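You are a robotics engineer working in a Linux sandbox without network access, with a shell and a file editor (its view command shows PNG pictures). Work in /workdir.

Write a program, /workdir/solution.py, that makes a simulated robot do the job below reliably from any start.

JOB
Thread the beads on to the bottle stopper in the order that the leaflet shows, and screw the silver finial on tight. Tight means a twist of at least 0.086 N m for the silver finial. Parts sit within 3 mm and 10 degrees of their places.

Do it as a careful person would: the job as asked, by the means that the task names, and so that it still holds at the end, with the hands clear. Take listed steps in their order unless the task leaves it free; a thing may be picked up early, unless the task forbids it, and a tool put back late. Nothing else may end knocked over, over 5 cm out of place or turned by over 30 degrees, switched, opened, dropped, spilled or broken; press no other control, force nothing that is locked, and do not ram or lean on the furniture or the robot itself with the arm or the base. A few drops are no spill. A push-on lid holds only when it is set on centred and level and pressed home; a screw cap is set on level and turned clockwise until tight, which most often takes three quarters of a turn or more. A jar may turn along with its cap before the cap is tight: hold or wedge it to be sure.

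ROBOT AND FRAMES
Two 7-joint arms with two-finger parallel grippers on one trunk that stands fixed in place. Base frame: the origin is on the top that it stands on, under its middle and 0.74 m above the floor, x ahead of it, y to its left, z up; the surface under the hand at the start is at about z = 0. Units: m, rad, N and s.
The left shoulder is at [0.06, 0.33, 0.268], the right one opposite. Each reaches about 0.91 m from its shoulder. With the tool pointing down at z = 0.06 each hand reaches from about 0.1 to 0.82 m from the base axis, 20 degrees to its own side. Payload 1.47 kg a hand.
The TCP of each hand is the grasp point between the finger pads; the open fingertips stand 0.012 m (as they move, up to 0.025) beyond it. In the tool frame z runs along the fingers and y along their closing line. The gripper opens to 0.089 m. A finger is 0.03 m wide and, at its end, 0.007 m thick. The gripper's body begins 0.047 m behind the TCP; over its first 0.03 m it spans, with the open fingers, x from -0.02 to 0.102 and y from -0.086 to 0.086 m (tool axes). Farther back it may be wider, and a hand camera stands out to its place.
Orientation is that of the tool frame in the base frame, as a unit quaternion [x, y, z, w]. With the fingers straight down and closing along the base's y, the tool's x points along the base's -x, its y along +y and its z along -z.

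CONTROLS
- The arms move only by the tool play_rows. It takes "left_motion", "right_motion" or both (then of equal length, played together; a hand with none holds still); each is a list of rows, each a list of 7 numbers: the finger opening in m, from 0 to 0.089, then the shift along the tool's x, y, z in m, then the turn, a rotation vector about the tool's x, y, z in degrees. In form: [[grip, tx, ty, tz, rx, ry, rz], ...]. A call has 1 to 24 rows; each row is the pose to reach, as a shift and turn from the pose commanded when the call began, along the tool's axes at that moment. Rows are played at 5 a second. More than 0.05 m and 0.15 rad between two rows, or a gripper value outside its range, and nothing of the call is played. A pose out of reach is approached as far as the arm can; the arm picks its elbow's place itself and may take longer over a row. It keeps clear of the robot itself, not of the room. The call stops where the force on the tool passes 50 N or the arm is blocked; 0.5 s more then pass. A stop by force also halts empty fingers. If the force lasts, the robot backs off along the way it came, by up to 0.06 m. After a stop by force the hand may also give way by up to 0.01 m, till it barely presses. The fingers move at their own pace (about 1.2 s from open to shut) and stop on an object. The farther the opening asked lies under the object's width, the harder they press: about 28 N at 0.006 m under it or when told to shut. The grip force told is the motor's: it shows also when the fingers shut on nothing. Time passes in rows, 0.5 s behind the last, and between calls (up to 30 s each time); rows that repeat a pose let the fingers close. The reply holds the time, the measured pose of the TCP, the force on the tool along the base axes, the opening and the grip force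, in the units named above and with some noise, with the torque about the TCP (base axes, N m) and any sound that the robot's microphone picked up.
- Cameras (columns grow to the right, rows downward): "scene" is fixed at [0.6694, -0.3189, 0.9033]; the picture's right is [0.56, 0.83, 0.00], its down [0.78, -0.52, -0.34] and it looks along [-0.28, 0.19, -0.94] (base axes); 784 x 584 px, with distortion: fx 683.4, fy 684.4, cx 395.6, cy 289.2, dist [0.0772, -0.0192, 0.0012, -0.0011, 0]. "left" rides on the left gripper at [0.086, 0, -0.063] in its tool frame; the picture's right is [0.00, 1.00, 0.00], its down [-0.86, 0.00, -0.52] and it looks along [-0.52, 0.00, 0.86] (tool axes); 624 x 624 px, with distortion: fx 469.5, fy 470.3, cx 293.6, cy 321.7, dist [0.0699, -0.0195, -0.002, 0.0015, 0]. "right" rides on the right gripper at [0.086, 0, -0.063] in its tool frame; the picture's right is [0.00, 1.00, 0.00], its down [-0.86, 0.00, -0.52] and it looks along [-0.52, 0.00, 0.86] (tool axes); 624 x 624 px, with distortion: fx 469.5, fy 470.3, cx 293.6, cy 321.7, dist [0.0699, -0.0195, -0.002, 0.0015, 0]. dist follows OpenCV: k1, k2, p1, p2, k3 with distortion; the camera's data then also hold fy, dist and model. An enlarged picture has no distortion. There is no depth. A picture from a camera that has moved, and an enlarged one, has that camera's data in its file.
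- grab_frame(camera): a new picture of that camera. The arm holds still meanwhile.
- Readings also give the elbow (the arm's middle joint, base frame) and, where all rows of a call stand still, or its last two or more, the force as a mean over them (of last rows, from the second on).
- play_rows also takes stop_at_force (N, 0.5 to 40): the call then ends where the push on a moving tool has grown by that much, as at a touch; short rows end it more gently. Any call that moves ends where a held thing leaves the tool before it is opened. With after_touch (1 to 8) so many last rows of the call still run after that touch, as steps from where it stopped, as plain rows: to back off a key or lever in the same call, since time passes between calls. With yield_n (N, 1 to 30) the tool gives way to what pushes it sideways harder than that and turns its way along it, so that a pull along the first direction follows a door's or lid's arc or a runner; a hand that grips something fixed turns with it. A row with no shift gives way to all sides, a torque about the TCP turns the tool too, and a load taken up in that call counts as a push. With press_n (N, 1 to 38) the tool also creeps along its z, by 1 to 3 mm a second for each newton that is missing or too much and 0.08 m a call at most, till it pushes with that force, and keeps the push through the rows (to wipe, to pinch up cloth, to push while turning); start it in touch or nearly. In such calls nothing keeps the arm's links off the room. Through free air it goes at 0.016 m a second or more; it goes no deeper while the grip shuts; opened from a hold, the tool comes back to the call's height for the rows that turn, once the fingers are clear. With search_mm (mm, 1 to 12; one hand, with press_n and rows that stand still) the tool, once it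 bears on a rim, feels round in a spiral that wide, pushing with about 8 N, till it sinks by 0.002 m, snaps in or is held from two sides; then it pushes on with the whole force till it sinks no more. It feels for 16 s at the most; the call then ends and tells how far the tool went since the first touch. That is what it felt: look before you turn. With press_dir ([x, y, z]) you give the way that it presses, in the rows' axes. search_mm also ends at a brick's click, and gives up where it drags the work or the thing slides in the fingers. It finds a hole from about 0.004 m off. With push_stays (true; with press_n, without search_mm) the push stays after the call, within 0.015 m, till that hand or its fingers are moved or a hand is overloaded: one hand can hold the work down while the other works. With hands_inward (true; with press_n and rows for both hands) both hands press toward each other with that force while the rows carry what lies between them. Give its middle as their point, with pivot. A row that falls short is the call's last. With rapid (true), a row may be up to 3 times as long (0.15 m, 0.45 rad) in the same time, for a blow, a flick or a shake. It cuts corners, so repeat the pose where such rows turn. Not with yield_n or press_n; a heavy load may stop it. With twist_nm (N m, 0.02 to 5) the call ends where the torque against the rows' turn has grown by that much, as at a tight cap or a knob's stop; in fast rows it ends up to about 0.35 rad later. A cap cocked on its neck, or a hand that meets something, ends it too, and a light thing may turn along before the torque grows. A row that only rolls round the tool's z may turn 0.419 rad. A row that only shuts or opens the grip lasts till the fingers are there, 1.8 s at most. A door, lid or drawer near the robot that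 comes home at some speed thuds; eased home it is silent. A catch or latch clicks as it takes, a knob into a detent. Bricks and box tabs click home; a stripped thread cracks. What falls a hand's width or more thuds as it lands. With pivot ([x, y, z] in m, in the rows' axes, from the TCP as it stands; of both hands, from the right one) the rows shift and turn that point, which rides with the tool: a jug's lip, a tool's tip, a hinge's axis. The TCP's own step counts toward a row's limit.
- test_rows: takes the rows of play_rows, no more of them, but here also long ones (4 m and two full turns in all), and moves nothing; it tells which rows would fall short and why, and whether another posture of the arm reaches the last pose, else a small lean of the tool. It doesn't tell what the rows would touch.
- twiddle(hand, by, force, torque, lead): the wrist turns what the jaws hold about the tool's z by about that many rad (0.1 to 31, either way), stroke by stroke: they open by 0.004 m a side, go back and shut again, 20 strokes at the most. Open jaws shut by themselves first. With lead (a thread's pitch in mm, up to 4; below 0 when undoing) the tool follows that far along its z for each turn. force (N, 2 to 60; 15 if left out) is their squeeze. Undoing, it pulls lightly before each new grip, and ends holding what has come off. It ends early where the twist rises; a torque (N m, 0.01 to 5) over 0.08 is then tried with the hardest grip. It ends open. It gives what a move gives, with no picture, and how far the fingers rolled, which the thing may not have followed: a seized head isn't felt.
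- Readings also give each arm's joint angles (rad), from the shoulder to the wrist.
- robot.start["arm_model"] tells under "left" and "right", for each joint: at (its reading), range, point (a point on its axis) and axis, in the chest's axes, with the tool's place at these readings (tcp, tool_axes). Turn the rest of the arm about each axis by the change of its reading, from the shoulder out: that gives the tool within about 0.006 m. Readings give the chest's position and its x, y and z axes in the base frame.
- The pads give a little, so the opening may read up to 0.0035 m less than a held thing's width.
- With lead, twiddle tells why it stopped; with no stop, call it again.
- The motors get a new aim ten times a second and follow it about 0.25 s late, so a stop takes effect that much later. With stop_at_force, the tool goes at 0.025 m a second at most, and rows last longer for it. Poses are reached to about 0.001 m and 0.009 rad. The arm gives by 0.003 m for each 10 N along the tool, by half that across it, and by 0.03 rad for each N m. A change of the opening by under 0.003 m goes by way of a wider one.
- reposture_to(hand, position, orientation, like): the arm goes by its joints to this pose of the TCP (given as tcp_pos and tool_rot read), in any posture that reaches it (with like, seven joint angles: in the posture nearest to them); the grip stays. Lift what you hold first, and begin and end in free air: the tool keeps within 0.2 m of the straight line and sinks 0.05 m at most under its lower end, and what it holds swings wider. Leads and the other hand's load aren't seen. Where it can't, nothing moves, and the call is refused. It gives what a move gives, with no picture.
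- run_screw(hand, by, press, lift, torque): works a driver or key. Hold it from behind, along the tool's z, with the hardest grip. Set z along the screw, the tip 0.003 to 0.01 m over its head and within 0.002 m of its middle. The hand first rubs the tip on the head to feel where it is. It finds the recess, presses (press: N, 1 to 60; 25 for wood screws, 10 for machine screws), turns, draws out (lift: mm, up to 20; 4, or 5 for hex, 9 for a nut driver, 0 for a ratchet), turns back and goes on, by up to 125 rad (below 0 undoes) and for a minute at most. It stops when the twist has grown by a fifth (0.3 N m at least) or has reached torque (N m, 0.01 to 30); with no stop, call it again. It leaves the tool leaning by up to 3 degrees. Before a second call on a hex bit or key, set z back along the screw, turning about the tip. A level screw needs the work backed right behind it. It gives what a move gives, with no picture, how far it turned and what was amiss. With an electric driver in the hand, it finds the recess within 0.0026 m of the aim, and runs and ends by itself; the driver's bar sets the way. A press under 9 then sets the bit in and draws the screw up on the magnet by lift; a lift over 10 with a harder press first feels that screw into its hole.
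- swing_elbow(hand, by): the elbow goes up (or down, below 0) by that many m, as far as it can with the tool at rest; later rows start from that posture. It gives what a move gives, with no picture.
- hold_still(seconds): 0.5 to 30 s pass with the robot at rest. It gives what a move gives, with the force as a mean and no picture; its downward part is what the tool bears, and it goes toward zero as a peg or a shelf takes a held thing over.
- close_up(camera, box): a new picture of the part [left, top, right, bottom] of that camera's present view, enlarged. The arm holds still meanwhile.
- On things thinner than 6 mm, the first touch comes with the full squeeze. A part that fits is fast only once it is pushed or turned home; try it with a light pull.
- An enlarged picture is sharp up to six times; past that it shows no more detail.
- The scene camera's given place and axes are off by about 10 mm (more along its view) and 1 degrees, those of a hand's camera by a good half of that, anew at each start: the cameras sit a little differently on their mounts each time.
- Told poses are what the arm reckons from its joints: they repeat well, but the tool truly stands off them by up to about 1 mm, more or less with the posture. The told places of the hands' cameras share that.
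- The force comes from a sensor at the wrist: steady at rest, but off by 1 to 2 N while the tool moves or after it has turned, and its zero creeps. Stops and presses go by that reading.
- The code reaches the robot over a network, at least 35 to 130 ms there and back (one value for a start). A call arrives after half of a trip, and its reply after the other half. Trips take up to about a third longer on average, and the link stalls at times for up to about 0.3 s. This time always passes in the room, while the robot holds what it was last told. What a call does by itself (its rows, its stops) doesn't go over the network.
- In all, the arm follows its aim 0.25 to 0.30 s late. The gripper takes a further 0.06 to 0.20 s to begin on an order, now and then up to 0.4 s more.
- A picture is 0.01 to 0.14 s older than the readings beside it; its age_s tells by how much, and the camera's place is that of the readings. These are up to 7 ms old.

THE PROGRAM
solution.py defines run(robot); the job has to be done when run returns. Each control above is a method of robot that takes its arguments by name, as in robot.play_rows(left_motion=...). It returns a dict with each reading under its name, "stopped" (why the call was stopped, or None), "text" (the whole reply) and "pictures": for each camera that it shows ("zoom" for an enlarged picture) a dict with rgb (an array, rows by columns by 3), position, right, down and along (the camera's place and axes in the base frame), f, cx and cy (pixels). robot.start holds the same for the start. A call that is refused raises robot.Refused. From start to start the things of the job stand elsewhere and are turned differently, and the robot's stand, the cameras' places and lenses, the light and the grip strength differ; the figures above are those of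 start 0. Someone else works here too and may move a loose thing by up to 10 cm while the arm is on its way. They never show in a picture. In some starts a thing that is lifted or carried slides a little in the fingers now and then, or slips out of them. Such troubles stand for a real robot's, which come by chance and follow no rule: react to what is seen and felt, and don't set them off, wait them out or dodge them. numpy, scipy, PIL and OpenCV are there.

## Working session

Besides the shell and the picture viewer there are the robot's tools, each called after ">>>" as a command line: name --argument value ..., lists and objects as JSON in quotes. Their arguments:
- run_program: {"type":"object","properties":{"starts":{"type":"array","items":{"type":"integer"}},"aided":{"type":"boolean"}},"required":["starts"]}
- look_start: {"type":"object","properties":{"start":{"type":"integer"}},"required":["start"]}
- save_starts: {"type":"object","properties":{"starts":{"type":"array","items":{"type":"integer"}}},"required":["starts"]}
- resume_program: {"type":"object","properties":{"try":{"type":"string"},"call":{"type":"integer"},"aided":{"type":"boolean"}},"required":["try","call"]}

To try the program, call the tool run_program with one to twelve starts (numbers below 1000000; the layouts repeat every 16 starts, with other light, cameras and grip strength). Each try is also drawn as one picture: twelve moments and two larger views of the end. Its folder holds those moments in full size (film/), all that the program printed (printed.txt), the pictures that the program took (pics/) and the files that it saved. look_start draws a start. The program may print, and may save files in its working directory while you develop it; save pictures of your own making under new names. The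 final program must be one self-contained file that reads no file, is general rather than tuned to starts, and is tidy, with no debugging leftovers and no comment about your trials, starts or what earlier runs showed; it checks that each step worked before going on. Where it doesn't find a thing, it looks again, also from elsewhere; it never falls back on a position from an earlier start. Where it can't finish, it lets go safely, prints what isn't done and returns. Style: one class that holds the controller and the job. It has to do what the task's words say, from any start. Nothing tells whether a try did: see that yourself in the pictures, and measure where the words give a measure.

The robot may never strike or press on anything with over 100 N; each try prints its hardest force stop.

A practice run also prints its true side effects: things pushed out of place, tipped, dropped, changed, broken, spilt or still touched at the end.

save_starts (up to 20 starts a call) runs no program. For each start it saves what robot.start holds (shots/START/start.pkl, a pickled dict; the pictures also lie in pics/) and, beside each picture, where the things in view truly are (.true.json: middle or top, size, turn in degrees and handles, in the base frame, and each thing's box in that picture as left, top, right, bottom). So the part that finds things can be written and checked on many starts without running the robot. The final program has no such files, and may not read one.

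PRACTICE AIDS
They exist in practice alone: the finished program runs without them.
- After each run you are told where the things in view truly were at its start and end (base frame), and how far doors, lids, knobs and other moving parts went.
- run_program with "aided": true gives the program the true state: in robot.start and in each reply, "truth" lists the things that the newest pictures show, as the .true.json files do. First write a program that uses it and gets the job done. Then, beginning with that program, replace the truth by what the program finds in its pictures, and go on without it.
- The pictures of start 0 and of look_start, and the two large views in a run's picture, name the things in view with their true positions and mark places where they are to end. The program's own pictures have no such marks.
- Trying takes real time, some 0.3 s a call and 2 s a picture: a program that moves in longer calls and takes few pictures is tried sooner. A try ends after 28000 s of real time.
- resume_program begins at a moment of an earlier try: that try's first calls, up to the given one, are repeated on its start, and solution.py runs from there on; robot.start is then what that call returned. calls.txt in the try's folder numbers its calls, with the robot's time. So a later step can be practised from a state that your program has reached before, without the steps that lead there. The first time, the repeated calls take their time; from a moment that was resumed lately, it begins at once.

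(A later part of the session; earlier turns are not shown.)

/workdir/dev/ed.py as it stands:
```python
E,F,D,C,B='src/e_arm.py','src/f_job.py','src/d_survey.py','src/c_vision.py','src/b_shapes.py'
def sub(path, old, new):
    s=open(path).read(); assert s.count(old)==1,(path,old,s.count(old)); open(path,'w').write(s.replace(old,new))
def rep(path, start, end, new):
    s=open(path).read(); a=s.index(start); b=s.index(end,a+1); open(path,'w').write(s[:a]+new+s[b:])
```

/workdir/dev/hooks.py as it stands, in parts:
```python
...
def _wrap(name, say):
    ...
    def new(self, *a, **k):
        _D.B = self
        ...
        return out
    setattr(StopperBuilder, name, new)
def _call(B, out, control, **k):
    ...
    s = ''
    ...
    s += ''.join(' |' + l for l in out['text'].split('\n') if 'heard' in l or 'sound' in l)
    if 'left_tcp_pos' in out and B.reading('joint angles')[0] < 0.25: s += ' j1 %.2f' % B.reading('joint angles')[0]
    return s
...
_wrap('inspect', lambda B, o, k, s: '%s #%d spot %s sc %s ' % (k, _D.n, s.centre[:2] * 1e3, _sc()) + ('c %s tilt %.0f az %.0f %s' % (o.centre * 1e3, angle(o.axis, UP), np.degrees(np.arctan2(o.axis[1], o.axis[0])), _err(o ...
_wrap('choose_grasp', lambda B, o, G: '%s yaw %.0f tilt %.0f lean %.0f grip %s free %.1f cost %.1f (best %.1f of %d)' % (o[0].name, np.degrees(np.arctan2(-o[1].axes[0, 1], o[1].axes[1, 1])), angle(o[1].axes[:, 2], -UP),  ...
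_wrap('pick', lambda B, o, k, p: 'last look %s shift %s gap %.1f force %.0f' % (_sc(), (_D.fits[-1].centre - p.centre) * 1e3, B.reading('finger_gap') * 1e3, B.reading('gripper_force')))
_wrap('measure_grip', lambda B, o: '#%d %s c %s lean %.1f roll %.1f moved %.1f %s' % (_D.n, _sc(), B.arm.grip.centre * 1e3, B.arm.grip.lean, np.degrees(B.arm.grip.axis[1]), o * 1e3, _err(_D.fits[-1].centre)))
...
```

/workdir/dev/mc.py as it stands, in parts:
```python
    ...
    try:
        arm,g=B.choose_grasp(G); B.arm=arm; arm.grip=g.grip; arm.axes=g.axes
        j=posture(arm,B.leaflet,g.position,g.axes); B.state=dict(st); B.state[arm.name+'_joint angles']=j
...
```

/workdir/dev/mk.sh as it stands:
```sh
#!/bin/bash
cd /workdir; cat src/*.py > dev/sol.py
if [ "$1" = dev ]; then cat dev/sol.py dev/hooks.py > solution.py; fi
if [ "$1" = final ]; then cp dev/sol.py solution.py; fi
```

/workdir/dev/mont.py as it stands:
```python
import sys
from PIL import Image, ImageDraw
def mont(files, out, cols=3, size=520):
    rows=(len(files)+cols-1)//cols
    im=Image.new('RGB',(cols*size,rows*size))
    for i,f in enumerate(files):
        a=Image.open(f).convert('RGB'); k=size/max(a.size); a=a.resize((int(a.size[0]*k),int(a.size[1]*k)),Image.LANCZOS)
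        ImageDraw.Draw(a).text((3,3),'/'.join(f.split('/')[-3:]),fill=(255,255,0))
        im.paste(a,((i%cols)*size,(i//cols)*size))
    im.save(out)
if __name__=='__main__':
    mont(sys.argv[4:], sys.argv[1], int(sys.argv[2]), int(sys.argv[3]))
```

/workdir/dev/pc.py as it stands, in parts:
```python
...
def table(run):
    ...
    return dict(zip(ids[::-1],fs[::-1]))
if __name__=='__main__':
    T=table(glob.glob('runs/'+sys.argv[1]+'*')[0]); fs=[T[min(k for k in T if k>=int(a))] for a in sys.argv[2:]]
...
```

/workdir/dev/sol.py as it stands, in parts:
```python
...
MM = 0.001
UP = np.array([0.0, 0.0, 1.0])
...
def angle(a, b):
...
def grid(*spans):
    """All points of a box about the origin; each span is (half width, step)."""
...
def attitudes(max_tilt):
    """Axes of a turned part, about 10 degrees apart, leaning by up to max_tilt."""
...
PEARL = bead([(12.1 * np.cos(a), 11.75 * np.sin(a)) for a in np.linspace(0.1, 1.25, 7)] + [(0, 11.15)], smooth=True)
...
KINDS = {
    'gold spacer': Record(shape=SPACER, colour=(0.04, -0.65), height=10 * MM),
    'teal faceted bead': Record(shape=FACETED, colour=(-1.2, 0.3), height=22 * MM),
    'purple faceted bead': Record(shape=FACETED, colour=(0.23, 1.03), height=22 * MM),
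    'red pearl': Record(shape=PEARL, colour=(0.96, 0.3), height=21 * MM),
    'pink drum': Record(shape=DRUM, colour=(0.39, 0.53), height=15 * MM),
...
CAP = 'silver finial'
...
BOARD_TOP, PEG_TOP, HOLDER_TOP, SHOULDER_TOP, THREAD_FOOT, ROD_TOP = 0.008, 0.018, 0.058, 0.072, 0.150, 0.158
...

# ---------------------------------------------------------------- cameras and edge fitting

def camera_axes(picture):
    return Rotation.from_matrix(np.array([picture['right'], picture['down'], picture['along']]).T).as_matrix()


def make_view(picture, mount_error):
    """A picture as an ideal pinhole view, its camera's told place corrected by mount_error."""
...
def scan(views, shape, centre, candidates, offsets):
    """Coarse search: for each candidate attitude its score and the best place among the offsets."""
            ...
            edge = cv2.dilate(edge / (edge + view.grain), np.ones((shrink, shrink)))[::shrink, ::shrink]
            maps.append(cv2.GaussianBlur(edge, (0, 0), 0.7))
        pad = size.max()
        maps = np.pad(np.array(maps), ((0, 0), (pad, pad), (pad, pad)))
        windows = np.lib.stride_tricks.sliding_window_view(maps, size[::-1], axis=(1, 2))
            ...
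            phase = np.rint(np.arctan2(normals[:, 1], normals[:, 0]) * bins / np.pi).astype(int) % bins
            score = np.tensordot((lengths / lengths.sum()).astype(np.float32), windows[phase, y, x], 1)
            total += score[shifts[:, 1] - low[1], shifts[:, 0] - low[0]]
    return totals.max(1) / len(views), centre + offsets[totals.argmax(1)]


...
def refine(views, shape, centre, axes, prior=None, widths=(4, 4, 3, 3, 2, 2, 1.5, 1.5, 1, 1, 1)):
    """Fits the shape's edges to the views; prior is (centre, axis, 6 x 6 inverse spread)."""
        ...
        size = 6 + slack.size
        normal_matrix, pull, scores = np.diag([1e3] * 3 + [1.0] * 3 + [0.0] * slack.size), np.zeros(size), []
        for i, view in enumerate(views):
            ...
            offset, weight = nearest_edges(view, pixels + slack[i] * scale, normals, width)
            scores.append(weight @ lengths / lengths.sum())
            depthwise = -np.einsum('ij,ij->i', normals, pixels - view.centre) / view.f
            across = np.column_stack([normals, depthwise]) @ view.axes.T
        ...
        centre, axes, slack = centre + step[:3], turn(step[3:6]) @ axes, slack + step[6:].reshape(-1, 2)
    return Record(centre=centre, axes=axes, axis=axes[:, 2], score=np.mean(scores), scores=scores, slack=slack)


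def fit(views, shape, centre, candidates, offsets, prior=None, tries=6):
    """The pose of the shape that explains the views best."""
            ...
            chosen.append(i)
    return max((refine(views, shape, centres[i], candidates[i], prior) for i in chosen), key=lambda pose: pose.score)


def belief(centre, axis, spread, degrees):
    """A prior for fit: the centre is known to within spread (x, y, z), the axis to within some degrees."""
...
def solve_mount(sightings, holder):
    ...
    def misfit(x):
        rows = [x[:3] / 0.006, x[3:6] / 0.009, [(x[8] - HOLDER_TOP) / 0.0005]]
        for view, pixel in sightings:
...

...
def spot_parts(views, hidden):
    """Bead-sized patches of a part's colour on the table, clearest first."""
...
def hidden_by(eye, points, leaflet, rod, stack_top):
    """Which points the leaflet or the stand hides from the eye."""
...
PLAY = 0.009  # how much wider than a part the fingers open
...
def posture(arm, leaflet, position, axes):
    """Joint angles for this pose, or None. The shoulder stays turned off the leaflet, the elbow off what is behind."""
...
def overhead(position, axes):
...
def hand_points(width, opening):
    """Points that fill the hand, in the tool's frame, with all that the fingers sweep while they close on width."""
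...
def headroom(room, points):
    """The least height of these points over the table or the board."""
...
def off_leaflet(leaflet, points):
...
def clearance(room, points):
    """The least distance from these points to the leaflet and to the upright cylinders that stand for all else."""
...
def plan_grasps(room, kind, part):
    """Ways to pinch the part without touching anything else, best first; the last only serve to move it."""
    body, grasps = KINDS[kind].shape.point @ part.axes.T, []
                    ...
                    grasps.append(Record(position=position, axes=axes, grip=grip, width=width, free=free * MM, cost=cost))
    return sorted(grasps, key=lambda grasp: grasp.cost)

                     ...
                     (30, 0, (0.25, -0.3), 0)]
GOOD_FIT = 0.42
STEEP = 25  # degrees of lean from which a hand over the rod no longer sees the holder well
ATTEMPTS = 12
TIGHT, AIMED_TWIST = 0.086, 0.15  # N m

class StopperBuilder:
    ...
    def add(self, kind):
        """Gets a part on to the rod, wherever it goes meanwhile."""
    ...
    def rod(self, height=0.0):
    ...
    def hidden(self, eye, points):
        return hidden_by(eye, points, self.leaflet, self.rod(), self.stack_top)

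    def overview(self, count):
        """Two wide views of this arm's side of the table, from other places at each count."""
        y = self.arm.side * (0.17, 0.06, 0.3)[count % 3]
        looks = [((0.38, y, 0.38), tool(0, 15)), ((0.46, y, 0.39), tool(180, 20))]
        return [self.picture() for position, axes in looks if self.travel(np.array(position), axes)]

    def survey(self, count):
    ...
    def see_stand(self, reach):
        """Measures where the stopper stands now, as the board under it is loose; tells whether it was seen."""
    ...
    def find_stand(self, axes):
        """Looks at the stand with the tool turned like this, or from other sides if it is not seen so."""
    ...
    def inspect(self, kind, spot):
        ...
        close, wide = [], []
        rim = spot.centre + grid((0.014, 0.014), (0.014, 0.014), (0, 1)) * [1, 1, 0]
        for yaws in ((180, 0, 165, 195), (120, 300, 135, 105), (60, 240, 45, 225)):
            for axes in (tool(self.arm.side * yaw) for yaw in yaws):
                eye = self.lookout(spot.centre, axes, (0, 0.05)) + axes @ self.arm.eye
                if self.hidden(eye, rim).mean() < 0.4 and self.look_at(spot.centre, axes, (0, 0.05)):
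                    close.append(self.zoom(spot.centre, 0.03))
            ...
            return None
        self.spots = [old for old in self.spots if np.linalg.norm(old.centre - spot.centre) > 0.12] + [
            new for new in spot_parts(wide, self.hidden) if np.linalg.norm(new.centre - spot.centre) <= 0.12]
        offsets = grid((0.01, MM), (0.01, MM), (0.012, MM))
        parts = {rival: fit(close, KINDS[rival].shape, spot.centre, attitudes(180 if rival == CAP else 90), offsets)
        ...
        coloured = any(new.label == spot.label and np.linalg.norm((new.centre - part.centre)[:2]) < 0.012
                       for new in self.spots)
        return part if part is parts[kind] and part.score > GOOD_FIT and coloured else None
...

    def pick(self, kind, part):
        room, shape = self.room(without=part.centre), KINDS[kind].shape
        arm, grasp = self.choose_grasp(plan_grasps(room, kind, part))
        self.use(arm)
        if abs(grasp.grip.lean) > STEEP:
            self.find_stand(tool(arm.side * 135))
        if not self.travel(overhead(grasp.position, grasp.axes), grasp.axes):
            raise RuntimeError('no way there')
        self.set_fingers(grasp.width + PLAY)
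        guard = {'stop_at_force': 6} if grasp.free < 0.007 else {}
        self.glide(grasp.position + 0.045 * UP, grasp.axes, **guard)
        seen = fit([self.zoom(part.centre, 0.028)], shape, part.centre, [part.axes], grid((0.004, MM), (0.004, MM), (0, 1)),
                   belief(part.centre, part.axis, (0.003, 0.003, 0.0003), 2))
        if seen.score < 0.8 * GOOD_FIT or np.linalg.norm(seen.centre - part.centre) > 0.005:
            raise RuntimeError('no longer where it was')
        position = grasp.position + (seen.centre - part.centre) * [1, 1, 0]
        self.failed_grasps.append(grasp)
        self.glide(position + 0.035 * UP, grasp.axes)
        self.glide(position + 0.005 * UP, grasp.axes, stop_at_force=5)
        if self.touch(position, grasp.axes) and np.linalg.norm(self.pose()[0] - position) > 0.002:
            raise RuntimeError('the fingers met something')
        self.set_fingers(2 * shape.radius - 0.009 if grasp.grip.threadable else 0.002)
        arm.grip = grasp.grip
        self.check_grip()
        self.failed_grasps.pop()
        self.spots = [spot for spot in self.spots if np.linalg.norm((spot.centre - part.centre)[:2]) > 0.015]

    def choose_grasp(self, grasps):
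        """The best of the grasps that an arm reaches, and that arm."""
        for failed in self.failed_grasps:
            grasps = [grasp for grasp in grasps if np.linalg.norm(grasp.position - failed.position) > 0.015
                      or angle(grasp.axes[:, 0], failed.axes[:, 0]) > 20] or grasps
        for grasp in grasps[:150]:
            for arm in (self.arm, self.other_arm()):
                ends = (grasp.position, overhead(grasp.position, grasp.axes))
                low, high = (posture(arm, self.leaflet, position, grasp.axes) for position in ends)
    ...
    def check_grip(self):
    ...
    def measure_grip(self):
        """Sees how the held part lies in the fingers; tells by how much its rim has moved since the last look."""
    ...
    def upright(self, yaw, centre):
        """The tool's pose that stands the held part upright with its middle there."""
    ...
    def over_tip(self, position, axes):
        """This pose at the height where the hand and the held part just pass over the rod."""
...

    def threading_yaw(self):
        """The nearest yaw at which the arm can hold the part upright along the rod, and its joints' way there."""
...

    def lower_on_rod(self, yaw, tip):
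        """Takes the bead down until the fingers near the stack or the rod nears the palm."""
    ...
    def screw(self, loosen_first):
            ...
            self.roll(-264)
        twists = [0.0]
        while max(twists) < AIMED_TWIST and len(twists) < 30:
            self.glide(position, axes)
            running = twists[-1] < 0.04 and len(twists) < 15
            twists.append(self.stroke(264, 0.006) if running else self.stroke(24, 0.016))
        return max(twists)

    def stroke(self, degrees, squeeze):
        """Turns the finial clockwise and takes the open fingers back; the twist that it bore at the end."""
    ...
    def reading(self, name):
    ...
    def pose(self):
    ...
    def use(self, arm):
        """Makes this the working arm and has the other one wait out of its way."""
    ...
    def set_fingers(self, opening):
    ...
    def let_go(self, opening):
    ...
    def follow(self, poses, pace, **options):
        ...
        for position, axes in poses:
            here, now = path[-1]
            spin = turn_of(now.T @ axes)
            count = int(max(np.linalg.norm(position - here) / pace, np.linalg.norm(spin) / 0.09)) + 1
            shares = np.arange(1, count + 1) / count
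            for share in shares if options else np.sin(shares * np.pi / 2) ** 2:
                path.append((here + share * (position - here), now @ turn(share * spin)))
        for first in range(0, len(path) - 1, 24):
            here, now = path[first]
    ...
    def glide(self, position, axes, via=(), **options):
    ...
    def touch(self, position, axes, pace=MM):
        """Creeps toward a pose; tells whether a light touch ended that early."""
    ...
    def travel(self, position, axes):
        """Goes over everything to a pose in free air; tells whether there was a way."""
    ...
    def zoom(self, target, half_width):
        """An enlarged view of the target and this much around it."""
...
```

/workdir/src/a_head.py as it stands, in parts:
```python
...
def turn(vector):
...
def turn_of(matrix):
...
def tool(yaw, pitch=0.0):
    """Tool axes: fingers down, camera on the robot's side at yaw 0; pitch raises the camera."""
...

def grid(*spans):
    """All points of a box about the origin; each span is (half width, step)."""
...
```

```bash
cd /workdir && python3 dev/pc.py 025_start8 60 108 156 52; grep -E "calibrate" runs/025_start8/dbg.txt runs/025_start1/dbg.txt | cut -c1-200; grep -B7 "no way to the stopper" runs/025_start11/dbg.txt | head -3 | cut -c1-200;  grep -E "inspect|pick" runs/025_start1/dbg.txt | head -10 | cut -c1-150; grep -E "white pearl #.*spot" runs/025_start11/dbg.txt | cut -c1-200; for s in 6 12; do grep -E "inspect|FAIL" runs/025_start$s/dbg.txt | grep -B1 -A1 FAIL | cut -c1-170; done
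```

```text
runs/025_start8/dbg.txt:   38/  59 r calibrate mount [ 3.  -4.3 10.1] [-0.4  0.7  0.3] rod [397.8 -10.    0. ]
runs/025_start8/dbg.txt:   59/  90 l calibrate mount [ -0.   -2.7 -20. ] [ 0.2 -0.4  0.2] rod [396.1  -9.7   0. ]
runs/025_start1/dbg.txt:   38/  59 r calibrate mount [ 1.8 -0.6  2.6] [-0.3  0.6  0.3] rod [395.9  88.5   0. ]
runs/025_start1/dbg.txt:   59/  92 l calibrate mount [ 1.6  3.1 -6.4] [-0.5  0.2  0.1] rod [396.3  89.5   0. ]
  161/ 269 r inspect white pearl #118 spot [ 422. -268.] sc 0.71 0.29 c [ 422.  -269.9   11.1] tilt 76 az -150 err whit [1.  1.1 0.1] tilt 0
  161/ 271 r choose_grasp right yaw 30 tilt 12 lean 64 grip [ 0.5  0.  18. ] free 8.0 cost -5.6 (best -5.7 of 1863)
  167/ 278 r see_stand [395.8  -9.4] 0.59
   74/ 123 r inspect gold spacer #56 spot [396. -28.] sc 0.67 c [396.1 -26.6  13. ] tilt 0 az 104 err gold [ 1.1 -1.6 -0. ] tilt 0
   89/ 141 r pick last look 0.64 shift [-0.3  0.2  0. ] gap 20.9 force 24
  117/ 193 l inspect teal faceted bead #88 spot [544. 152.] sc 0.78 c [544.1 152.8  12.6] tilt 90 az 1 err teal [ 1.1 -0.2 -0.4] tilt 90
  137/ 212 l pick last look 0.67 0.80 shift [0.4 0.3 0.2] gap 25.2 force 24
  174/ 268 l inspect white pearl #124 spot [346. 164.] sc 0.79 0.23 c [346.2 162.4  18.6] tilt 0 az 41 err whit [ 1.2 -0.6 -0.4] tilt 0
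  190/ 285 l pick last look 0.80 shift [-0.   0.7 -0. ] gap 23.2 force 24
  216/ 330 l inspect pink drum #155 spot [508.  96.] sc 0.79 c [507.3  95.5  15.7] tilt 0 az -161 err pink [ 1.3 -0.5 -0.3] tilt 0
  230/ 345 l pick last look 0.74 shift [0.  0.5 0.1] gap 26.7 force 23
  255/ 388 l inspect gold spacer #186 spot [580. 110.] sc 0.71 c [580.4 115.6   5.2] tilt 0 az 73 err gold [ 1.4 -0.4  0.2] tilt 0
  271/ 404 l pick last look 0.66 shift [-0.5  0.3  0. ] gap 20.9 force 20
  161/ 269 r inspect white pearl #118 spot [ 422. -268.] sc 0.71 0.29 c [ 422.  -269.9   11.1] tilt 76 az -150 err whit [1.  1.1 0.1] tilt 0
  254/ 391 r inspect white pearl #177 spot [ 456. -390.] sc 0.83 0.30 c [ 455.3 -392.5   10.8] tilt 1 az 51 err whit [ 1.3  0.5 -0.2] tilt 180
  290/ 469 l inspect silver finial #218 spot [514.  90.] sc 0.32 0.65 c [514.6  84.8  21. ] tilt 0 az 132 err silv [-0.4  1.8 -0. ] tilt 0
  307/ 490 l carry FAIL stopped in row 7 (left hand): the held thing left the tool; the commanded pose is now the measured one  call 227
  369/ 582 l inspect silver finial #272 spot [512.  82.] sc 0.33 0.65 c [510.2  81.2  21.1] tilt 0 az 126 err silv [-0.8  2.2  0.1] tilt 0
  265/ 410 l inspect gold spacer #199 spot [480. 192.] sc 0.68 c [476.5 198.3  12.5] tilt 0 az 53 err gold [ 0.5  0.3 -0.5] tilt 0
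  281/ 427 l carry FAIL stopped in row 9 (left hand): the held thing left the tool; the commanded pose is now the measured one  call 208
  340/ 512 l inspect gold spacer #253 spot [496. 214.] sc 0.69 c [497.2 215.1   5.2] tilt 1 az 76 err gold [0.2 0.1 0.2] tilt 0
  375/ 564 l inspect silver finial #284 spot [414. 236.] sc 0.27 0.69 c [415.4 234.8  12.9] tilt 1 az 110 err silv [ 0.4  0.8 -0.1] tilt 0
  409/ 609 r call FAIL reposture_to was refused: it found no way there; nothing moved 0.58 call 309
```

View /workdir/pics/m1.png

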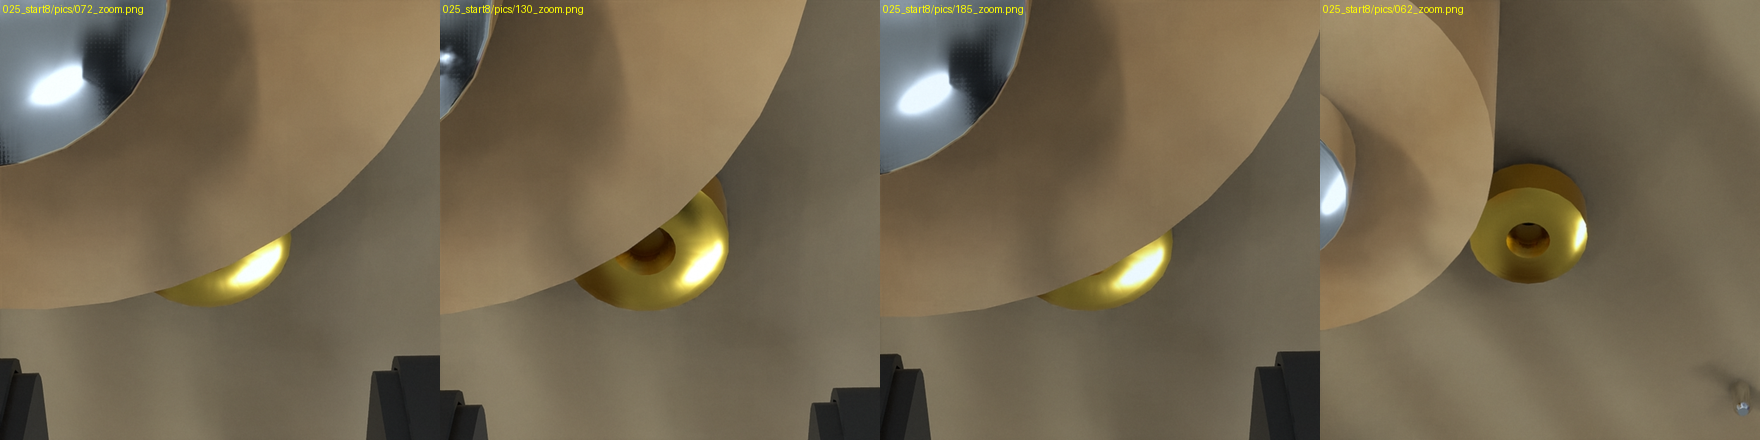

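```bash
cd /workdir && for s in 0 1 3 6 8 9 10 11 12 14 15; do echo -n "$s: "; grep stroke runs/025_start$s/dbg.txt | awk '{for(i=1;i<=NF;i++) if($i=="->") printf "%s%s ", ($(i-1)==24?"*":""), substr($(i+1),1,length($(i+1))-1)}'; echo; done; grep -h -E "j1 " runs/025_*/dbg.txt | awk '{print $NF}' | sort -n | head -3 | tr '\n' ' '; grep -h "refused" runs/025_*/dbg.txt | cut -c1-120; grep -h "calibrate" runs/025_start11/dbg.txt; python3 dev/pc.py 025_start11 111 114 117; ls runs/025_start11/pics | head -4
```

```text
0: 0.02 0.01 0.01 0.01 0.01 0.01 0.00 0.05 *0.05 *0.08 *0.08 *0.13 *0.21 
1: 0.01 0.02 0.00 0.01 0.01 -0.01 0.00 0.04 0.12 *0.19 
3: 0.01 0.00 0.02 0.01 0.02 0.00 0.00 0.04 0.14 *0.26 
6: 0.01 0.00 -0.02 0.02 0.02 -0.01 -0.01 0.04 *0.04 *0.07 *0.07 *0.13 *0.19 
8: 0.00 0.01 0.02 0.01 0.00 0.01 0.01 0.05 *0.03 0.19 
9: 0.00 0.01 0.00 0.01 -0.02 -0.02 0.01 0.04 *0.06 *0.06 *0.06 *0.12 *0.12 *0.20 
10: 0.02 0.01 0.01 0.02 0.01 0.00 0.00 0.03 0.10 *0.29 
11: 0.01 0.00 0.01 0.01 0.00 -0.01 -0.01 0.05 *0.06 *0.07 *0.08 *0.17 
12: 0.02 0.01 -0.01 0.02 0.00 0.01 0.03 0.04 *0.05 *0.06 *0.09 *0.12 *0.16 
14: -0.01 0.01 0.00 0.01 0.01 0.00 0.01 0.05 *0.07 *0.10 *0.07 *0.13 *0.20 
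15: 0.01 -0.01 0.00 0.02 0.00 0.02 0.02 0.05 *0.08 *0.07 *0.10 *0.13 *0.14 *0.23 
0.17 0.17 0.17   409/ 609 r call FAIL reposture_to was refused: it found no way there; nothing moved 0.58 call 309
   39/  59 r calibrate mount [-1.2  3.3  4.4] [-0.8  0.   0.3] rod [395.9  -9.3   0. ]
   58/  93 l calibrate mount [-1.2  2.5 -7.7] [0.1 0.1 0.3] rod [395.6  -8.6   0. ]
000_left.json
000_left.png
000_right.json
000_right.png
```

View /workdir/pics/m1.png

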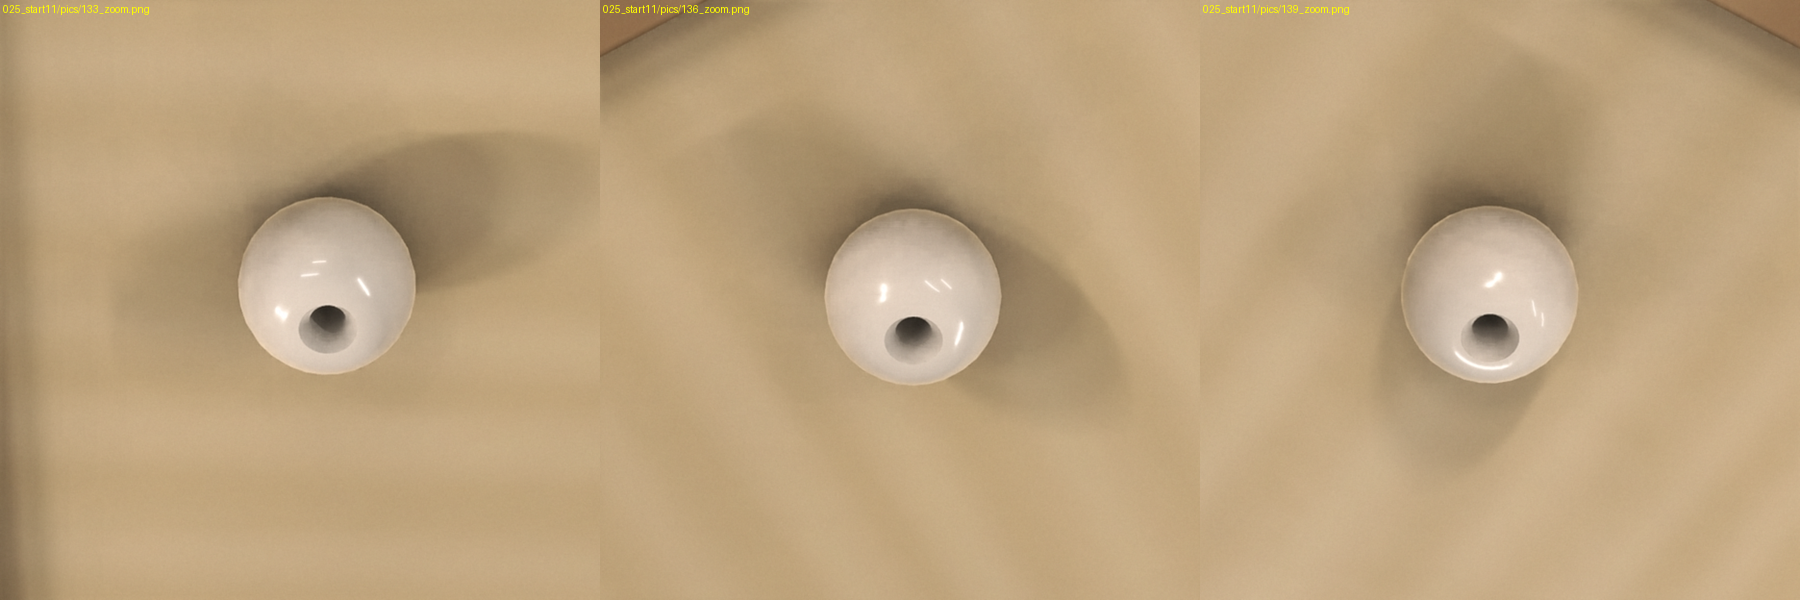

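```bash
cd /workdir && cat > dev/rp.py <<'EOF'
import sys,json,re,glob; sys.path.insert(0,'dev')
from sol import *
from pc import table
from PIL import Image
np.set_printoptions(precision=1,suppress=True,linewidth=170)
def load(f,mount):
    p=json.load(open(f[:-4]+'.json')); p['rgb']=np.array(Image.open(f).convert('RGB')); return make_view(p,mount)
def mounts(run):
    M={}
    for l in open(run+'/dbg.txt'):
        m=re.search(r' ([lr]) calibrate mount \[(.*?)\] \[(.*?)\]',l)
        if m: M[m[1]]=np.r_[np.array(m[2].split(),float)*1e-3,np.radians(np.array(m[3].split(),float))]
    return M
def inspections(run,kind=''):
    T=table(run); M=mounts(run)
    for l in open(run+'/dbg.txt'):
        m=re.search(r' ([lr]) inspect (.*?) #(\d+) spot \[(.*?)\] sc (.*?) c \[(.*?)\] tilt (\d+).*tilt (\d+)',l)
        if m and kind in m[2]:
            ks=[k for k in T if int(m[3])-11<=k<=int(m[3]) and 'zoom' in T[k] and k+1 in T and 'zoom' not in T[k+1]]
            yield m[2],[load(T[k],M[m[1]]) for k in sorted(ks)[-3:]],np.r_[np.array(m[4].split(),float)*1e-3,.018],int(m[7]),int(m[8])
if __name__=='__main__':
  for run in sorted(glob.glob('runs/025_*')):
    for kind,V,c,t,tt in inspections(run,'white'):
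        A=attitudes(90); off=grid((0.01, MM), (0.01, MM), (0.012, MM))
        sc,cs=scan(V,PEARL,c,A,off); o=np.argsort(-sc)
        up=refine(V,PEARL,cs[0],A[0])
        alt=[refine(V,PEARL,cs[i],A[i]) for i in o[:40:5] if angle(A[i][:,2],UP)>25]
        print(run[9:],len(V),'got',t,'true',tt,'scan up %.3f rank %d best %.3f (%.0f)'%(sc[0],list(o).index(0),sc[o[0]],angle(A[o[0]][:,2],UP)),'refined up %.2f'%up.score,'alt',' '.join('%.2f(%.0f)'%(p.score,angle(p.axis,UP)) for p in sorted(alt,key=lambda p:-p.score)[:3]))
EOF
python3 dev/rp.py 2>&1 | tail -20
```

```text
start0 3 got 1 true 0 scan up 0.640 rank 0 best 0.640 (0) refined up 0.81 alt 0.76(103) 0.75(76) 0.75(78)
start1 3 got 0 true 0 scan up 0.627 rank 0 best 0.627 (0) refined up 0.79 alt 0.71(97) 0.70(83) 0.70(94)
start10 3 got 1 true 0 scan up 0.614 rank 0 best 0.614 (0) refined up 0.82 alt 0.72(82) 0.71(81) 0.71(43)
start11 3 got 76 true 0 scan up 0.656 rank 3 best 0.660 (80) refined up 0.81 alt 0.71(78) 0.70(79) 0.70(79)
start11 3 got 1 true 180 scan up 0.647 rank 1 best 0.654 (80) refined up 0.83 alt 0.72(77) 0.72(77) 0.71(42)
start12 3 got 74 true 0 scan up 0.651 rank 2 best 0.655 (80) refined up 0.81 alt 0.69(80) 0.69(84) 0.69(86)
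start14 3 got 1 true 0 scan up 0.670 rank 1 best 0.673 (70) refined up 0.81 alt 0.70(94) 0.70(84) 0.70(76)
start15 3 got 1 true 0 scan up 0.613 rank 0 best 0.613 (0) refined up 0.82 alt 0.69(80) 0.69(40) 0.69(93)
start3 3 got 1 true 0 scan up 0.603 rank 2 best 0.609 (70) refined up 0.79 alt 0.73(78) 0.73(102) 0.72(76)
start6 3 got 40 true 0 scan up 0.618 rank 5 best 0.623 (80) refined up 0.80 alt 0.70(41) 0.69(101) 0.69(81)
start8 3 got 1 true 0 scan up 0.612 rank 0 best 0.612 (0) refined up 0.80 alt 0.71(97) 0.70(77) 0.70(75)
start9 3 got 0 true 0 scan up 0.635 rank 0 best 0.635 (0) refined up 0.78 alt 0.73(77) 0.72(80) 0.72(97)
```

```bash
cd /workdir && cp dev/sol.py dev/sol_old.py && python3 - <<'EOF'
import sys; sys.path.insert(0,'dev')
from ed import *
sub(C,'''            maps.append(cv2.GaussianBlur(edge, (0, 0), 0.7))
        pad = size.max()
        maps = np.pad(np.array(maps), ((0, 0), (pad, pad), (pad, pad)))''','''            maps.append(cv2.GaussianBlur(edge, (0, 0), 0.7))
        pad = size.max()
        maps = np.pad(np.array(maps), ((0, 0), (pad, pad), (pad, pad))) - np.float32(CHANCE)''')
sub(C,'score = np.tensordot((lengths / lengths.sum()).astype(np.float32), windows[phase, y, x], 1)','score = np.tensordot(lengths.astype(np.float32), windows[phase, y, x], 1)')
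sub(C,'return totals.max(1) / len(views), centre','return totals.max(1), centre')
sub(C,'''        normal_matrix, pull, scores = np.diag([1e3] * 3 + [1.0] * 3 + [0.0] * slack.size), np.zeros(size), []''',
'''        normal_matrix, pull = np.diag([1e3] * 3 + [1.0] * 3 + [0.0] * slack.size), np.zeros(size)
        score = gain = 0.0''')
sub(C,'''            scores.append(weight @ lengths / lengths.sum())
''','''            score += weight @ lengths / lengths.sum() / len(views)
            gain += (weight - CHANCE) @ lengths
''')
sub(C,'score=np.mean(scores), scores=scores, slack=slack)','score=score, gain=gain)')
sub(C,'for i in chosen), key=lambda pose: pose.score)','for i in chosen), key=lambda pose: pose.gain)')
sub(C,'''# ---------------------------------------------------------------- cameras and edge fitting
''','''# ---------------------------------------------------------------- cameras and edge fitting

CHANCE = 0.3  # a model edge counts for a pose where the picture bears it out better than this

''')
sub(C,'rows = [x[:3] / 0.006,','rows = [x[:3] / [0.006, 0.006, 0.012],')
EOF
bash dev/mk.sh; cat > dev/rp2.py <<'EOF'
from rp import *
import sol_old
runs=sorted(glob.glob('runs/02[35]_*'))[int(sys.argv[1])::2]
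for run in runs:
    seen=set()
    for kind,V,c,t,tt in inspections(run):
        key=(kind,*np.round(c[:2]/0.012))
        if key in seen or len(V)<2: continue
        seen.add(key)
        p=fit(V,KINDS[kind].shape,c,attitudes(180 if kind==CAP else 90),grid((0.01, MM), (0.01, MM), (0.012, MM)))
        n=angle(p.axis,UP); f=lambda a: a if kind==CAP else min(a,180-a)
        print(run[5:],kind[:4],'old',t,'new %.0f'%n,'true',tt,'%.2f'%p.score,'BAD' if abs(f(n)-f(tt))>4 else '',flush=True)
EOF
(python3 dev/rp2.py 0 > dev/o0.txt 2>&1 &); python3 dev/rp2.py 1 > dev/o1.txt 2>&1; sleep 20; cat dev/o[01].txt | wc -l; grep -h -E "BAD|rror" dev/o[01].txt; grep -h -B0 "measure_grip.*whit" runs/025_*/dbg.txt | cut -c13-140
```

```text
91
 measure_grip #131 0.65 c [ 0.8 -1.1 16.8] lean 3.0 roll -0.2 moved 2.3 err whit [-1.1 -1.  -0.4] tilt 1

 measure_grip #135 0.59 c [-1.8 -0.  15.3] lean 2.9 roll 0.1 moved 2.4 err whit [ 1.   0.  -0.4] tilt 0

 measure_grip #130 0.62 c [-1.9  0.3 17.1] lean 2.8 roll -0.2 moved 2.8 err whit [-0.1  0.7 -1.2] tilt 1

 measure_grip #188 0.60 c [-3.   1.3 13.1] lean 3.6 roll -0.1 moved 4.5 err whit [ 0.8  0.3 -0.3] tilt 179

 measure_grip #190 0.59 c [-3.1  1.3 10.8] lean 3.7 roll -0.0 moved 2.3 err whit [ 0.7  0.8 -0.7] tilt 177

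 measure_grip #133 0.51 c [-2.9  0.6 12.9] lean 28.5 roll 3.7 moved 14.0 err whit [ 0.6 -0.5 -1.1] tilt 77

 measure_grip #135 0.61 c [-1.7  0.7 12. ] lean -33.6 roll 7.2 moved 13.9 err whit [0.2 0.5 1.3] tilt 52

 measure_grip #137 0.60 c [-2.   0.8 12.3] lean -44.2 roll 4.6 moved 2.7 err whit [ 0.7 -0.   1.7] tilt 13

 measure_grip #142 0.60 c [-1.6  0.7 12. ] lean -34.2 roll -1.4 moved 2.9 err whit [0.8 0.4 1.8] tilt 22

 measure_grip #147 0.62 c [-2.5  0.6 12.5] lean -38.0 roll -2.1 moved 1.9 err whit [ 0.1 -0.7  1.2] tilt 11

 measure_grip #181 0.56 c [-2.3 -1.  16.6] lean 3.0 roll -0.1 moved 3.2 err whit [ 0.5 -0.9 -0.6] tilt 1

 measure_grip #128 0.55 c [ 1.4 -0.3 17.2] lean -2.9 roll -0.9 moved 1.9 err whit [-0.4  0.3  0.3] tilt 2

 measure_grip #129 0.63 c [-0.1  0.9 16.5] lean 2.9 roll -1.3 moved 1.8 err whit [-1.1  1.   0. ] tilt 2

 measure_grip #131 0.54 c [ 0.3  1.7 16.3] lean -1.1 roll -1.0 moved 9.1 err whit [0.4 0.  0.9] tilt 40

 measure_grip #133 0.50 c [-0.2  1.6 14.8] lean -2.0 roll 0.1 moved 1.9 err whit [-0.1  0.7 -0.2] tilt 5

 measure_grip #562 0.61 c [-2.   0.8 16.5] lean 2.8 roll 0.0 moved 2.7 err whit [ 0.2  0.3 -1. ] tilt 1

 measure_grip #129 0.64 c [-2.6 -0.6 18.1] lean -3.0 roll 0.3 moved 2.2 err whit [ 0.3 -1.7 -0.2] tilt 0
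```

```bash
cd /workdir && python3 - <<'EOF'
import sys; sys.path.insert(0,'dev')
from ed import *
A='src/a_head.py'
sub(A,'''def grid(*spans):''','''def blend(start, end, shares):
    """Poses (position, axes) at these shares of the straight way from one pose to another."""
    spin = turn_of(start[1].T @ end[1])
    return [(start[0] + share * (end[0] - start[0]), start[1] @ turn(share * spin)) for share in shares]


def grid(*spans):''')
sub(F,'''            here, now = path[-1]
            spin = turn_of(now.T @ axes)
            count = int(max(np.linalg.norm(position - here) / pace, np.linalg.norm(spin) / 0.09)) + 1
            shares = np.arange(1, count + 1) / count
            for share in shares if options else np.sin(shares * np.pi / 2) ** 2:
                path.append((here + share * (position - here), now @ turn(share * spin)))
''','''            here, now = path[-1]
            count = int(max(np.linalg.norm(position - here) / pace, np.linalg.norm(turn_of(now.T @ axes)) / 0.09)) + 1
            shares = np.arange(1, count + 1) / count
            path += blend((here, now), (position, axes), shares if options else np.sin(shares * np.pi / 2) ** 2)
''')
sub(F,'STEEP = 25 ','STEEP = 12 ')
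sub(F,'TIGHT, AIMED_TWIST = 0.086, 0.15 ','TIGHT, AIMED_TWIST = 0.086, 0.14 ')
rep(F,'    def threading_yaw','    def lower_on_rod','''    def threading_yaws(self):
        """The yaws at which the arm can hold the part upright along the rod, nearest first, each with its joints."""
        axes, hand = self.arm.axes, hand_points(0.02, 0.04)
        now = np.degrees(np.arctan2(-axes[0, 1], axes[1, 1]))
        for yaw in now + np.array(sorted(range(-160, 181, 20), key=abs)) if self.arm.grip.threadable else ():
            poses = [self.upright(yaw, self.rod(height)) for height in (0.105, 0.19)]
            low, high = (posture(self.arm, self.leaflet, *pose) for pose in poses)
            if (low is not None and high is not None and abs(low - high).max() < 1.2
                    and off_leaflet(self.leaflet, poses[0][0] + hand @ poses[0][1].T) > 0.03):
                yield yaw, high

    def carry(self):
        """Takes the held part, upright, to the height of the rod's tip beside the stand; returns the tool's yaw there."""
        room = self.room()
        for yaw, joints in self.threading_yaws():
            places = [self.rod(0.02) + side * tool(yaw)[:, 1] for side in (0.065, -0.065)]
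            place = min(places, key=lambda at: np.linalg.norm(at - self.arm.position) - 5 * clearance(room, at[None]))
            ready = self.over_tip(*self.upright(yaw, place))
            if abs(joints - self.reading('joint angles')).max() < 2.2 or self.travel(overhead(*ready), ready[1]):
                self.glide(*ready, via=self.lift_toward(ready, room))
                return yaw
        raise RuntimeError('it has to be set down and taken anew')

    def lift_toward(self, goal, room):
        """The lowest pose over the present one from which the hand has a straight and free way to the goal."""
        (position, axes), hand = self.pose(), hand_points(0.0, 0.03)
        top = self.over_tip(position, axes)[0][2] + 0.012
        if position[2] > top - 0.03:
            return []
        for height in np.arange(position[2] + 0.045, top, 0.03):
            lifted = np.r_[position[:2], height], axes
            swept = np.vstack([at + hand @ turned.T for at, turned in blend(lifted, goal, np.linspace(0.1, 0.9, 9))])
            if clearance(room, swept) > 0.015 and headroom(room, swept) > 0.03:
                return [lifted]
        return [(np.r_[position[:2], top], axes)]

    def thread(self):
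        """Lowers the held part over the rod's tip and lets it go there."""
        kind = self.arm.grip.kind
        yaw = self.carry()
        if abs(self.arm.grip.lean) < STEEP and not self.see_stand(0.006):
            self.find_stand(tool(yaw))
            yaw = self.carry()
        tip, sidesteps = self.rod(ROD_TOP + KINDS[kind].height / 2), list(SIDESTEPS)
        for _ in range(12):
            if self.measure_grip() < 0.004:
                aim = tip + tool(yaw)[:, :2] @ sidesteps.pop(0)
                near = self.upright(yaw, aim + 0.003 * UP)
                self.glide(*near, via=2 * [self.over_tip(*near)])
                blocked = self.touch(*self.upright(yaw, aim - 0.009 * UP))
                position, axes = self.pose()
                if (tip - position - axes @ self.arm.grip.centre)[2] > (0.002 if kind == CAP else 0.005):
                    if not blocked:
                        self.lower_on_rod(yaw, aim)
                    return self.let_go(2 * KINDS[kind].shape.radius + PLAY)
                self.glide(*self.over_tip(position, axes))
            if not sidesteps:
                break
            yaw = self.carry()
        raise RuntimeError('it does not go on to the rod')

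''')
sub(F,'''ATTEMPTS = 12
''','''SIDESTEPS = 1.5 * MM * np.array([(0, 0), (0, 0), (1, 0), (-1, 0), (0, 1), (0, -1)])  # aims at the rod's tip
ATTEMPTS = 12
''')
rep(F,'    def pick(self','    def choose_grasp','''    def pick(self, kind, part):
        arm, grasp = self.choose_grasp(plan_grasps(self.room(without=part.centre), kind, part), part)
        self.use(arm)
        if abs(grasp.grip.lean) >= STEEP:
            self.find_stand(tool(arm.side * 135))
        self.failed_grasps.append(grasp)
        if not self.travel(overhead(grasp.position, grasp.axes), grasp.axes):
            raise RuntimeError(f'no way to the {kind}')
        self.set_fingers(grasp.width + PLAY)
        guard = {'stop_at_force': 6} if grasp.free < 0.007 else {}
        self.glide(grasp.position + LAST_LOOK * UP, grasp.axes, **guard)
        position = grasp.position + (0 if self.blind(grasp, part) else self.look_again(kind, part))
        self.glide(position + 0.035 * UP, grasp.axes)
        self.glide(position + 0.005 * UP, grasp.axes, stop_at_force=5)
        if self.touch(position, grasp.axes) and np.linalg.norm(self.pose()[0] - position) > 0.002:
            raise RuntimeError('the fingers met something')
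        self.set_fingers(grasp.width - 0.009 if grasp.grip.threadable else 0.002)
        arm.grip = grasp.grip
        self.check_grip()
        self.failed_grasps.pop()
        self.forget(part.centre)

    def blind(self, grasp, part):
        """Whether the part is hidden from the hand's camera just before this grasp."""
        return self.hidden_share(grasp.position + LAST_LOOK * UP + grasp.axes @ self.arm.eye, part.centre) > 0.35

    def look_again(self, kind, part):
        """The small level shift at which the part shows from here."""
        seen = fit([self.zoom(part.centre, 0.028)], KINDS[kind].shape, part.centre, [part.axes],
                   grid((0.004, MM), (0.004, MM), (0, 1)), belief(part.centre, part.axis, (0.003, 0.003, 0.0003), 2))
        if seen.score < 0.8 * GOOD_FIT or np.linalg.norm(seen.centre - part.centre) > 0.005:
            raise RuntimeError(f'the {kind} is no longer where it was')
        return (seen.centre - part.centre) * [1, 1, 0]

''')
sub(F,'''    def choose_grasp(self, grasps):
        """The best of the grasps that an arm reaches, and that arm."""
        for failed in self.failed_grasps:
            grasps = [grasp for grasp in grasps if np.linalg.norm(grasp.position - failed.position) > 0.015
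                      or angle(grasp.axes[:, 0], failed.axes[:, 0]) > 20] or grasps
        for grasp in grasps[:150]:
''','''    def choose_grasp(self, grasps, part):
        """The best of the grasps that an arm reaches, and that arm."""
        def cost(grasp):
            failures = sum(np.linalg.norm(grasp.position - failed.position) < 0.015
                           and angle(grasp.axes[:, 0], failed.axes[:, 0]) < 20 for failed in self.failed_grasps)
            return grasp.cost + 3 * self.blind(grasp, part) + 15 * failures

        for grasp in sorted(grasps, key=cost)[:150]:
''')
sub(E,'''best first; the last only serve to move it."""''','''each with a cost; some only serve to move it."""''')
sub(E,'    return sorted(grasps, key=lambda grasp: grasp.cost)','    return grasps')
sub(F,'''GOOD_FIT = 0.42
''','''GOOD_FIT = 0.42
LAST_LOOK = 0.045  # how far over a grasp the hand looks at the part once more
''')
sub(F,'''        return hidden_by(eye, points, self.leaflet, self.rod(), self.stack_top)
''','''        return hidden_by(eye, points, self.leaflet, self.rod(), self.stack_top)

    def hidden_share(self, eye, centre):
        return self.hidden(eye, centre + grid((0.011, 0.011), (0.011, 0.011), (0, 1))).mean()

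    def forget(self, place, reach=0.015):
        self.spots = [spot for spot in self.spots if np.linalg.norm((spot.centre - place)[:2]) > reach]
''')
sub(F,'''        rim = spot.centre + grid((0.014, 0.014), (0.014, 0.014), (0, 1)) * [1, 1, 0]
''','')
sub(F,'self.hidden(eye, rim).mean() < 0.4 and','self.hidden_share(eye, spot.centre) < 0.35 and')
sub(F,'''        self.spots = [old for old in self.spots if np.linalg.norm(old.centre - spot.centre) > 0.12] + [
            new for new in spot_parts(wide, self.hidden) if np.linalg.norm(new.centre - spot.centre) <= 0.12]
''','''        near = [new for new in spot_parts(wide, self.hidden) if np.linalg.norm(new.centre - spot.centre) < 0.1]
        for seen in [spot] + near:
            self.forget(seen.centre)
        self.spots += near
''')
sub(F,'''                       for new in self.spots)''','''                       for new in near)''')
sub(F,'''        twists = [0.0]
        while max(twists) < AIMED_TWIST and len(twists) < 30:
            self.glide(position, axes)
            running = twists[-1] < 0.04 and len(twists) < 15
            twists.append(self.stroke(264, 0.006) if running else self.stroke(24, 0.016))
''','''        twists, squeeze = [0.0], 0.006
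        while max(twists) < AIMED_TWIST and len(twists) < 30:
            self.glide(position, axes)
            running = twists[-1] < 0.035 and len(twists) < 15
            squeeze = 0.006 if running else min(squeeze + 0.0007, 0.016)
            twists.append(self.stroke(264 if running else 24, squeeze))
''')
EOF
sed -i "s/lambda B, o, G: '%s yaw/lambda B, o, G, P: '%s yaw/; s/G\[0\].cost/min(g.cost for g in G)/; s/(_D.fits\[-1\].centre - p.centre) \* 1e3/(_D.fits[-1].centre - p.centre) * 1e3 if _D.fits else 'blind'/; s/^    setattr(StopperBuilder, name, new)/    new.__name__ = name; setattr(StopperBuilder, name, new)/; s/< 0.25: s += ' j1/< 0.1: s += ' j1/" dev/hooks.py
echo "_wrap('lift_toward', lambda B, o, g, r: 'from %s by %s to %s' % (B.pose()[0] * 1e3, [round((v[0][2] - B.pose()[0][2]) * 1e3) for v in o], g[0] * 1e3))" >> dev/hooks.py
bash dev/mk.sh dev; sed -i 's/B.choose_grasp(G)/B.choose_grasp(G,part)/; s/try: res+=.*/try: res+=" way %.1f blind %d"%(abs(next(B.threading_yaws())[1]-j).max(),B.blind(g,part))/; s/except RuntimeError: res=.REGRASP/except StopIteration: res='"'"'REGRASP/' dev/mc.py; time python3 dev/mc.py 2 25 | cut -c1-130 | tail -12
```

```text
13 teal 90 az 4 [ 429. -129.   21.] rod 82 at -66 leaf 141 nb 84 ok lean 60 free 8.0 j2 0.5 j3 -0.2 way 2.3 blind 0
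14 pink 0 az 0 [375. 208.  16.] rod 136 at 98 leaf 67 nb 101 ok lean 0 free 8.0 j2 -0.0 j3 -0.2 way 0.6 blind 0
15 gold 0 az 0 [ 354. -137.   13.] rod 119 at -110 leaf 93 nb 117 ok lean 0 free 8.0 j2 0.5 j3 -0.0 way 0.5 blind 0
16 teal 0 az 0 [311.  14.  11.] rod 84 at -177 leaf 34 nb 121 ok lean 12 free 8.0 j2 0.1 j3 -0.1 way 0.6 blind 0
17 teal 0 az 0 [482. -59.  19.] rod 96 at -24 leaf 194 nb 106 ok lean 0 free 8.0 j2 0.6 j3 -0.0 way 0.5 blind 0
18 teal 0 az 0 [306.  76.  11.] rod 156 at 125 leaf 25 nb 170 ok lean 0 free 8.0 j2 0.1 j3 -0.0 way 0.7 blind 0
19 whit 90 az 112 [ 383. -117.   20.] rod 127 at -96 leaf 117 nb 94 ok lean 60 free 6.6 j2 0.2 j3 -0.2 way 1.7 blind 0
20 gold 0 az 0 [564.  32.   5.] rod 171 at 8 leaf 276 nb 115 ok lean 0 free 8.0 j2 0.7 j3 -0.1 way 0.6 blind 0
21 pink 90 az -97 [359.  37.  22.] rod 55 at 131 leaf 89 nb 110 ok lean 70 free 4.7 j2 0.1 j3 0.1 way 2.1 blind 0
22 gold 0 az 0 [ 501. -156.   13.] rod 155 at -47 leaf 201 nb 42 ok lean 0 free 7.8 j2 0.9 j3 -0.0 way 0.7 blind 0
23 gold 90 az -114 [ 341. -150.   19.] rod 143 at -112 leaf 56 nb 135 ok lean 70 free 8.0 j2 0.7 j3 0.0 way 1.8 blind 0
24 silv 0 az 0 [468.  52.  21.] rod 73 at -0 leaf 172 nb 145 ok lean -6 free 8.0 j2 0.4 j3 -0.0 way 0.5 blind 0
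real	0m41.403s
user	0m41.384s
sys	0m0.033s
```

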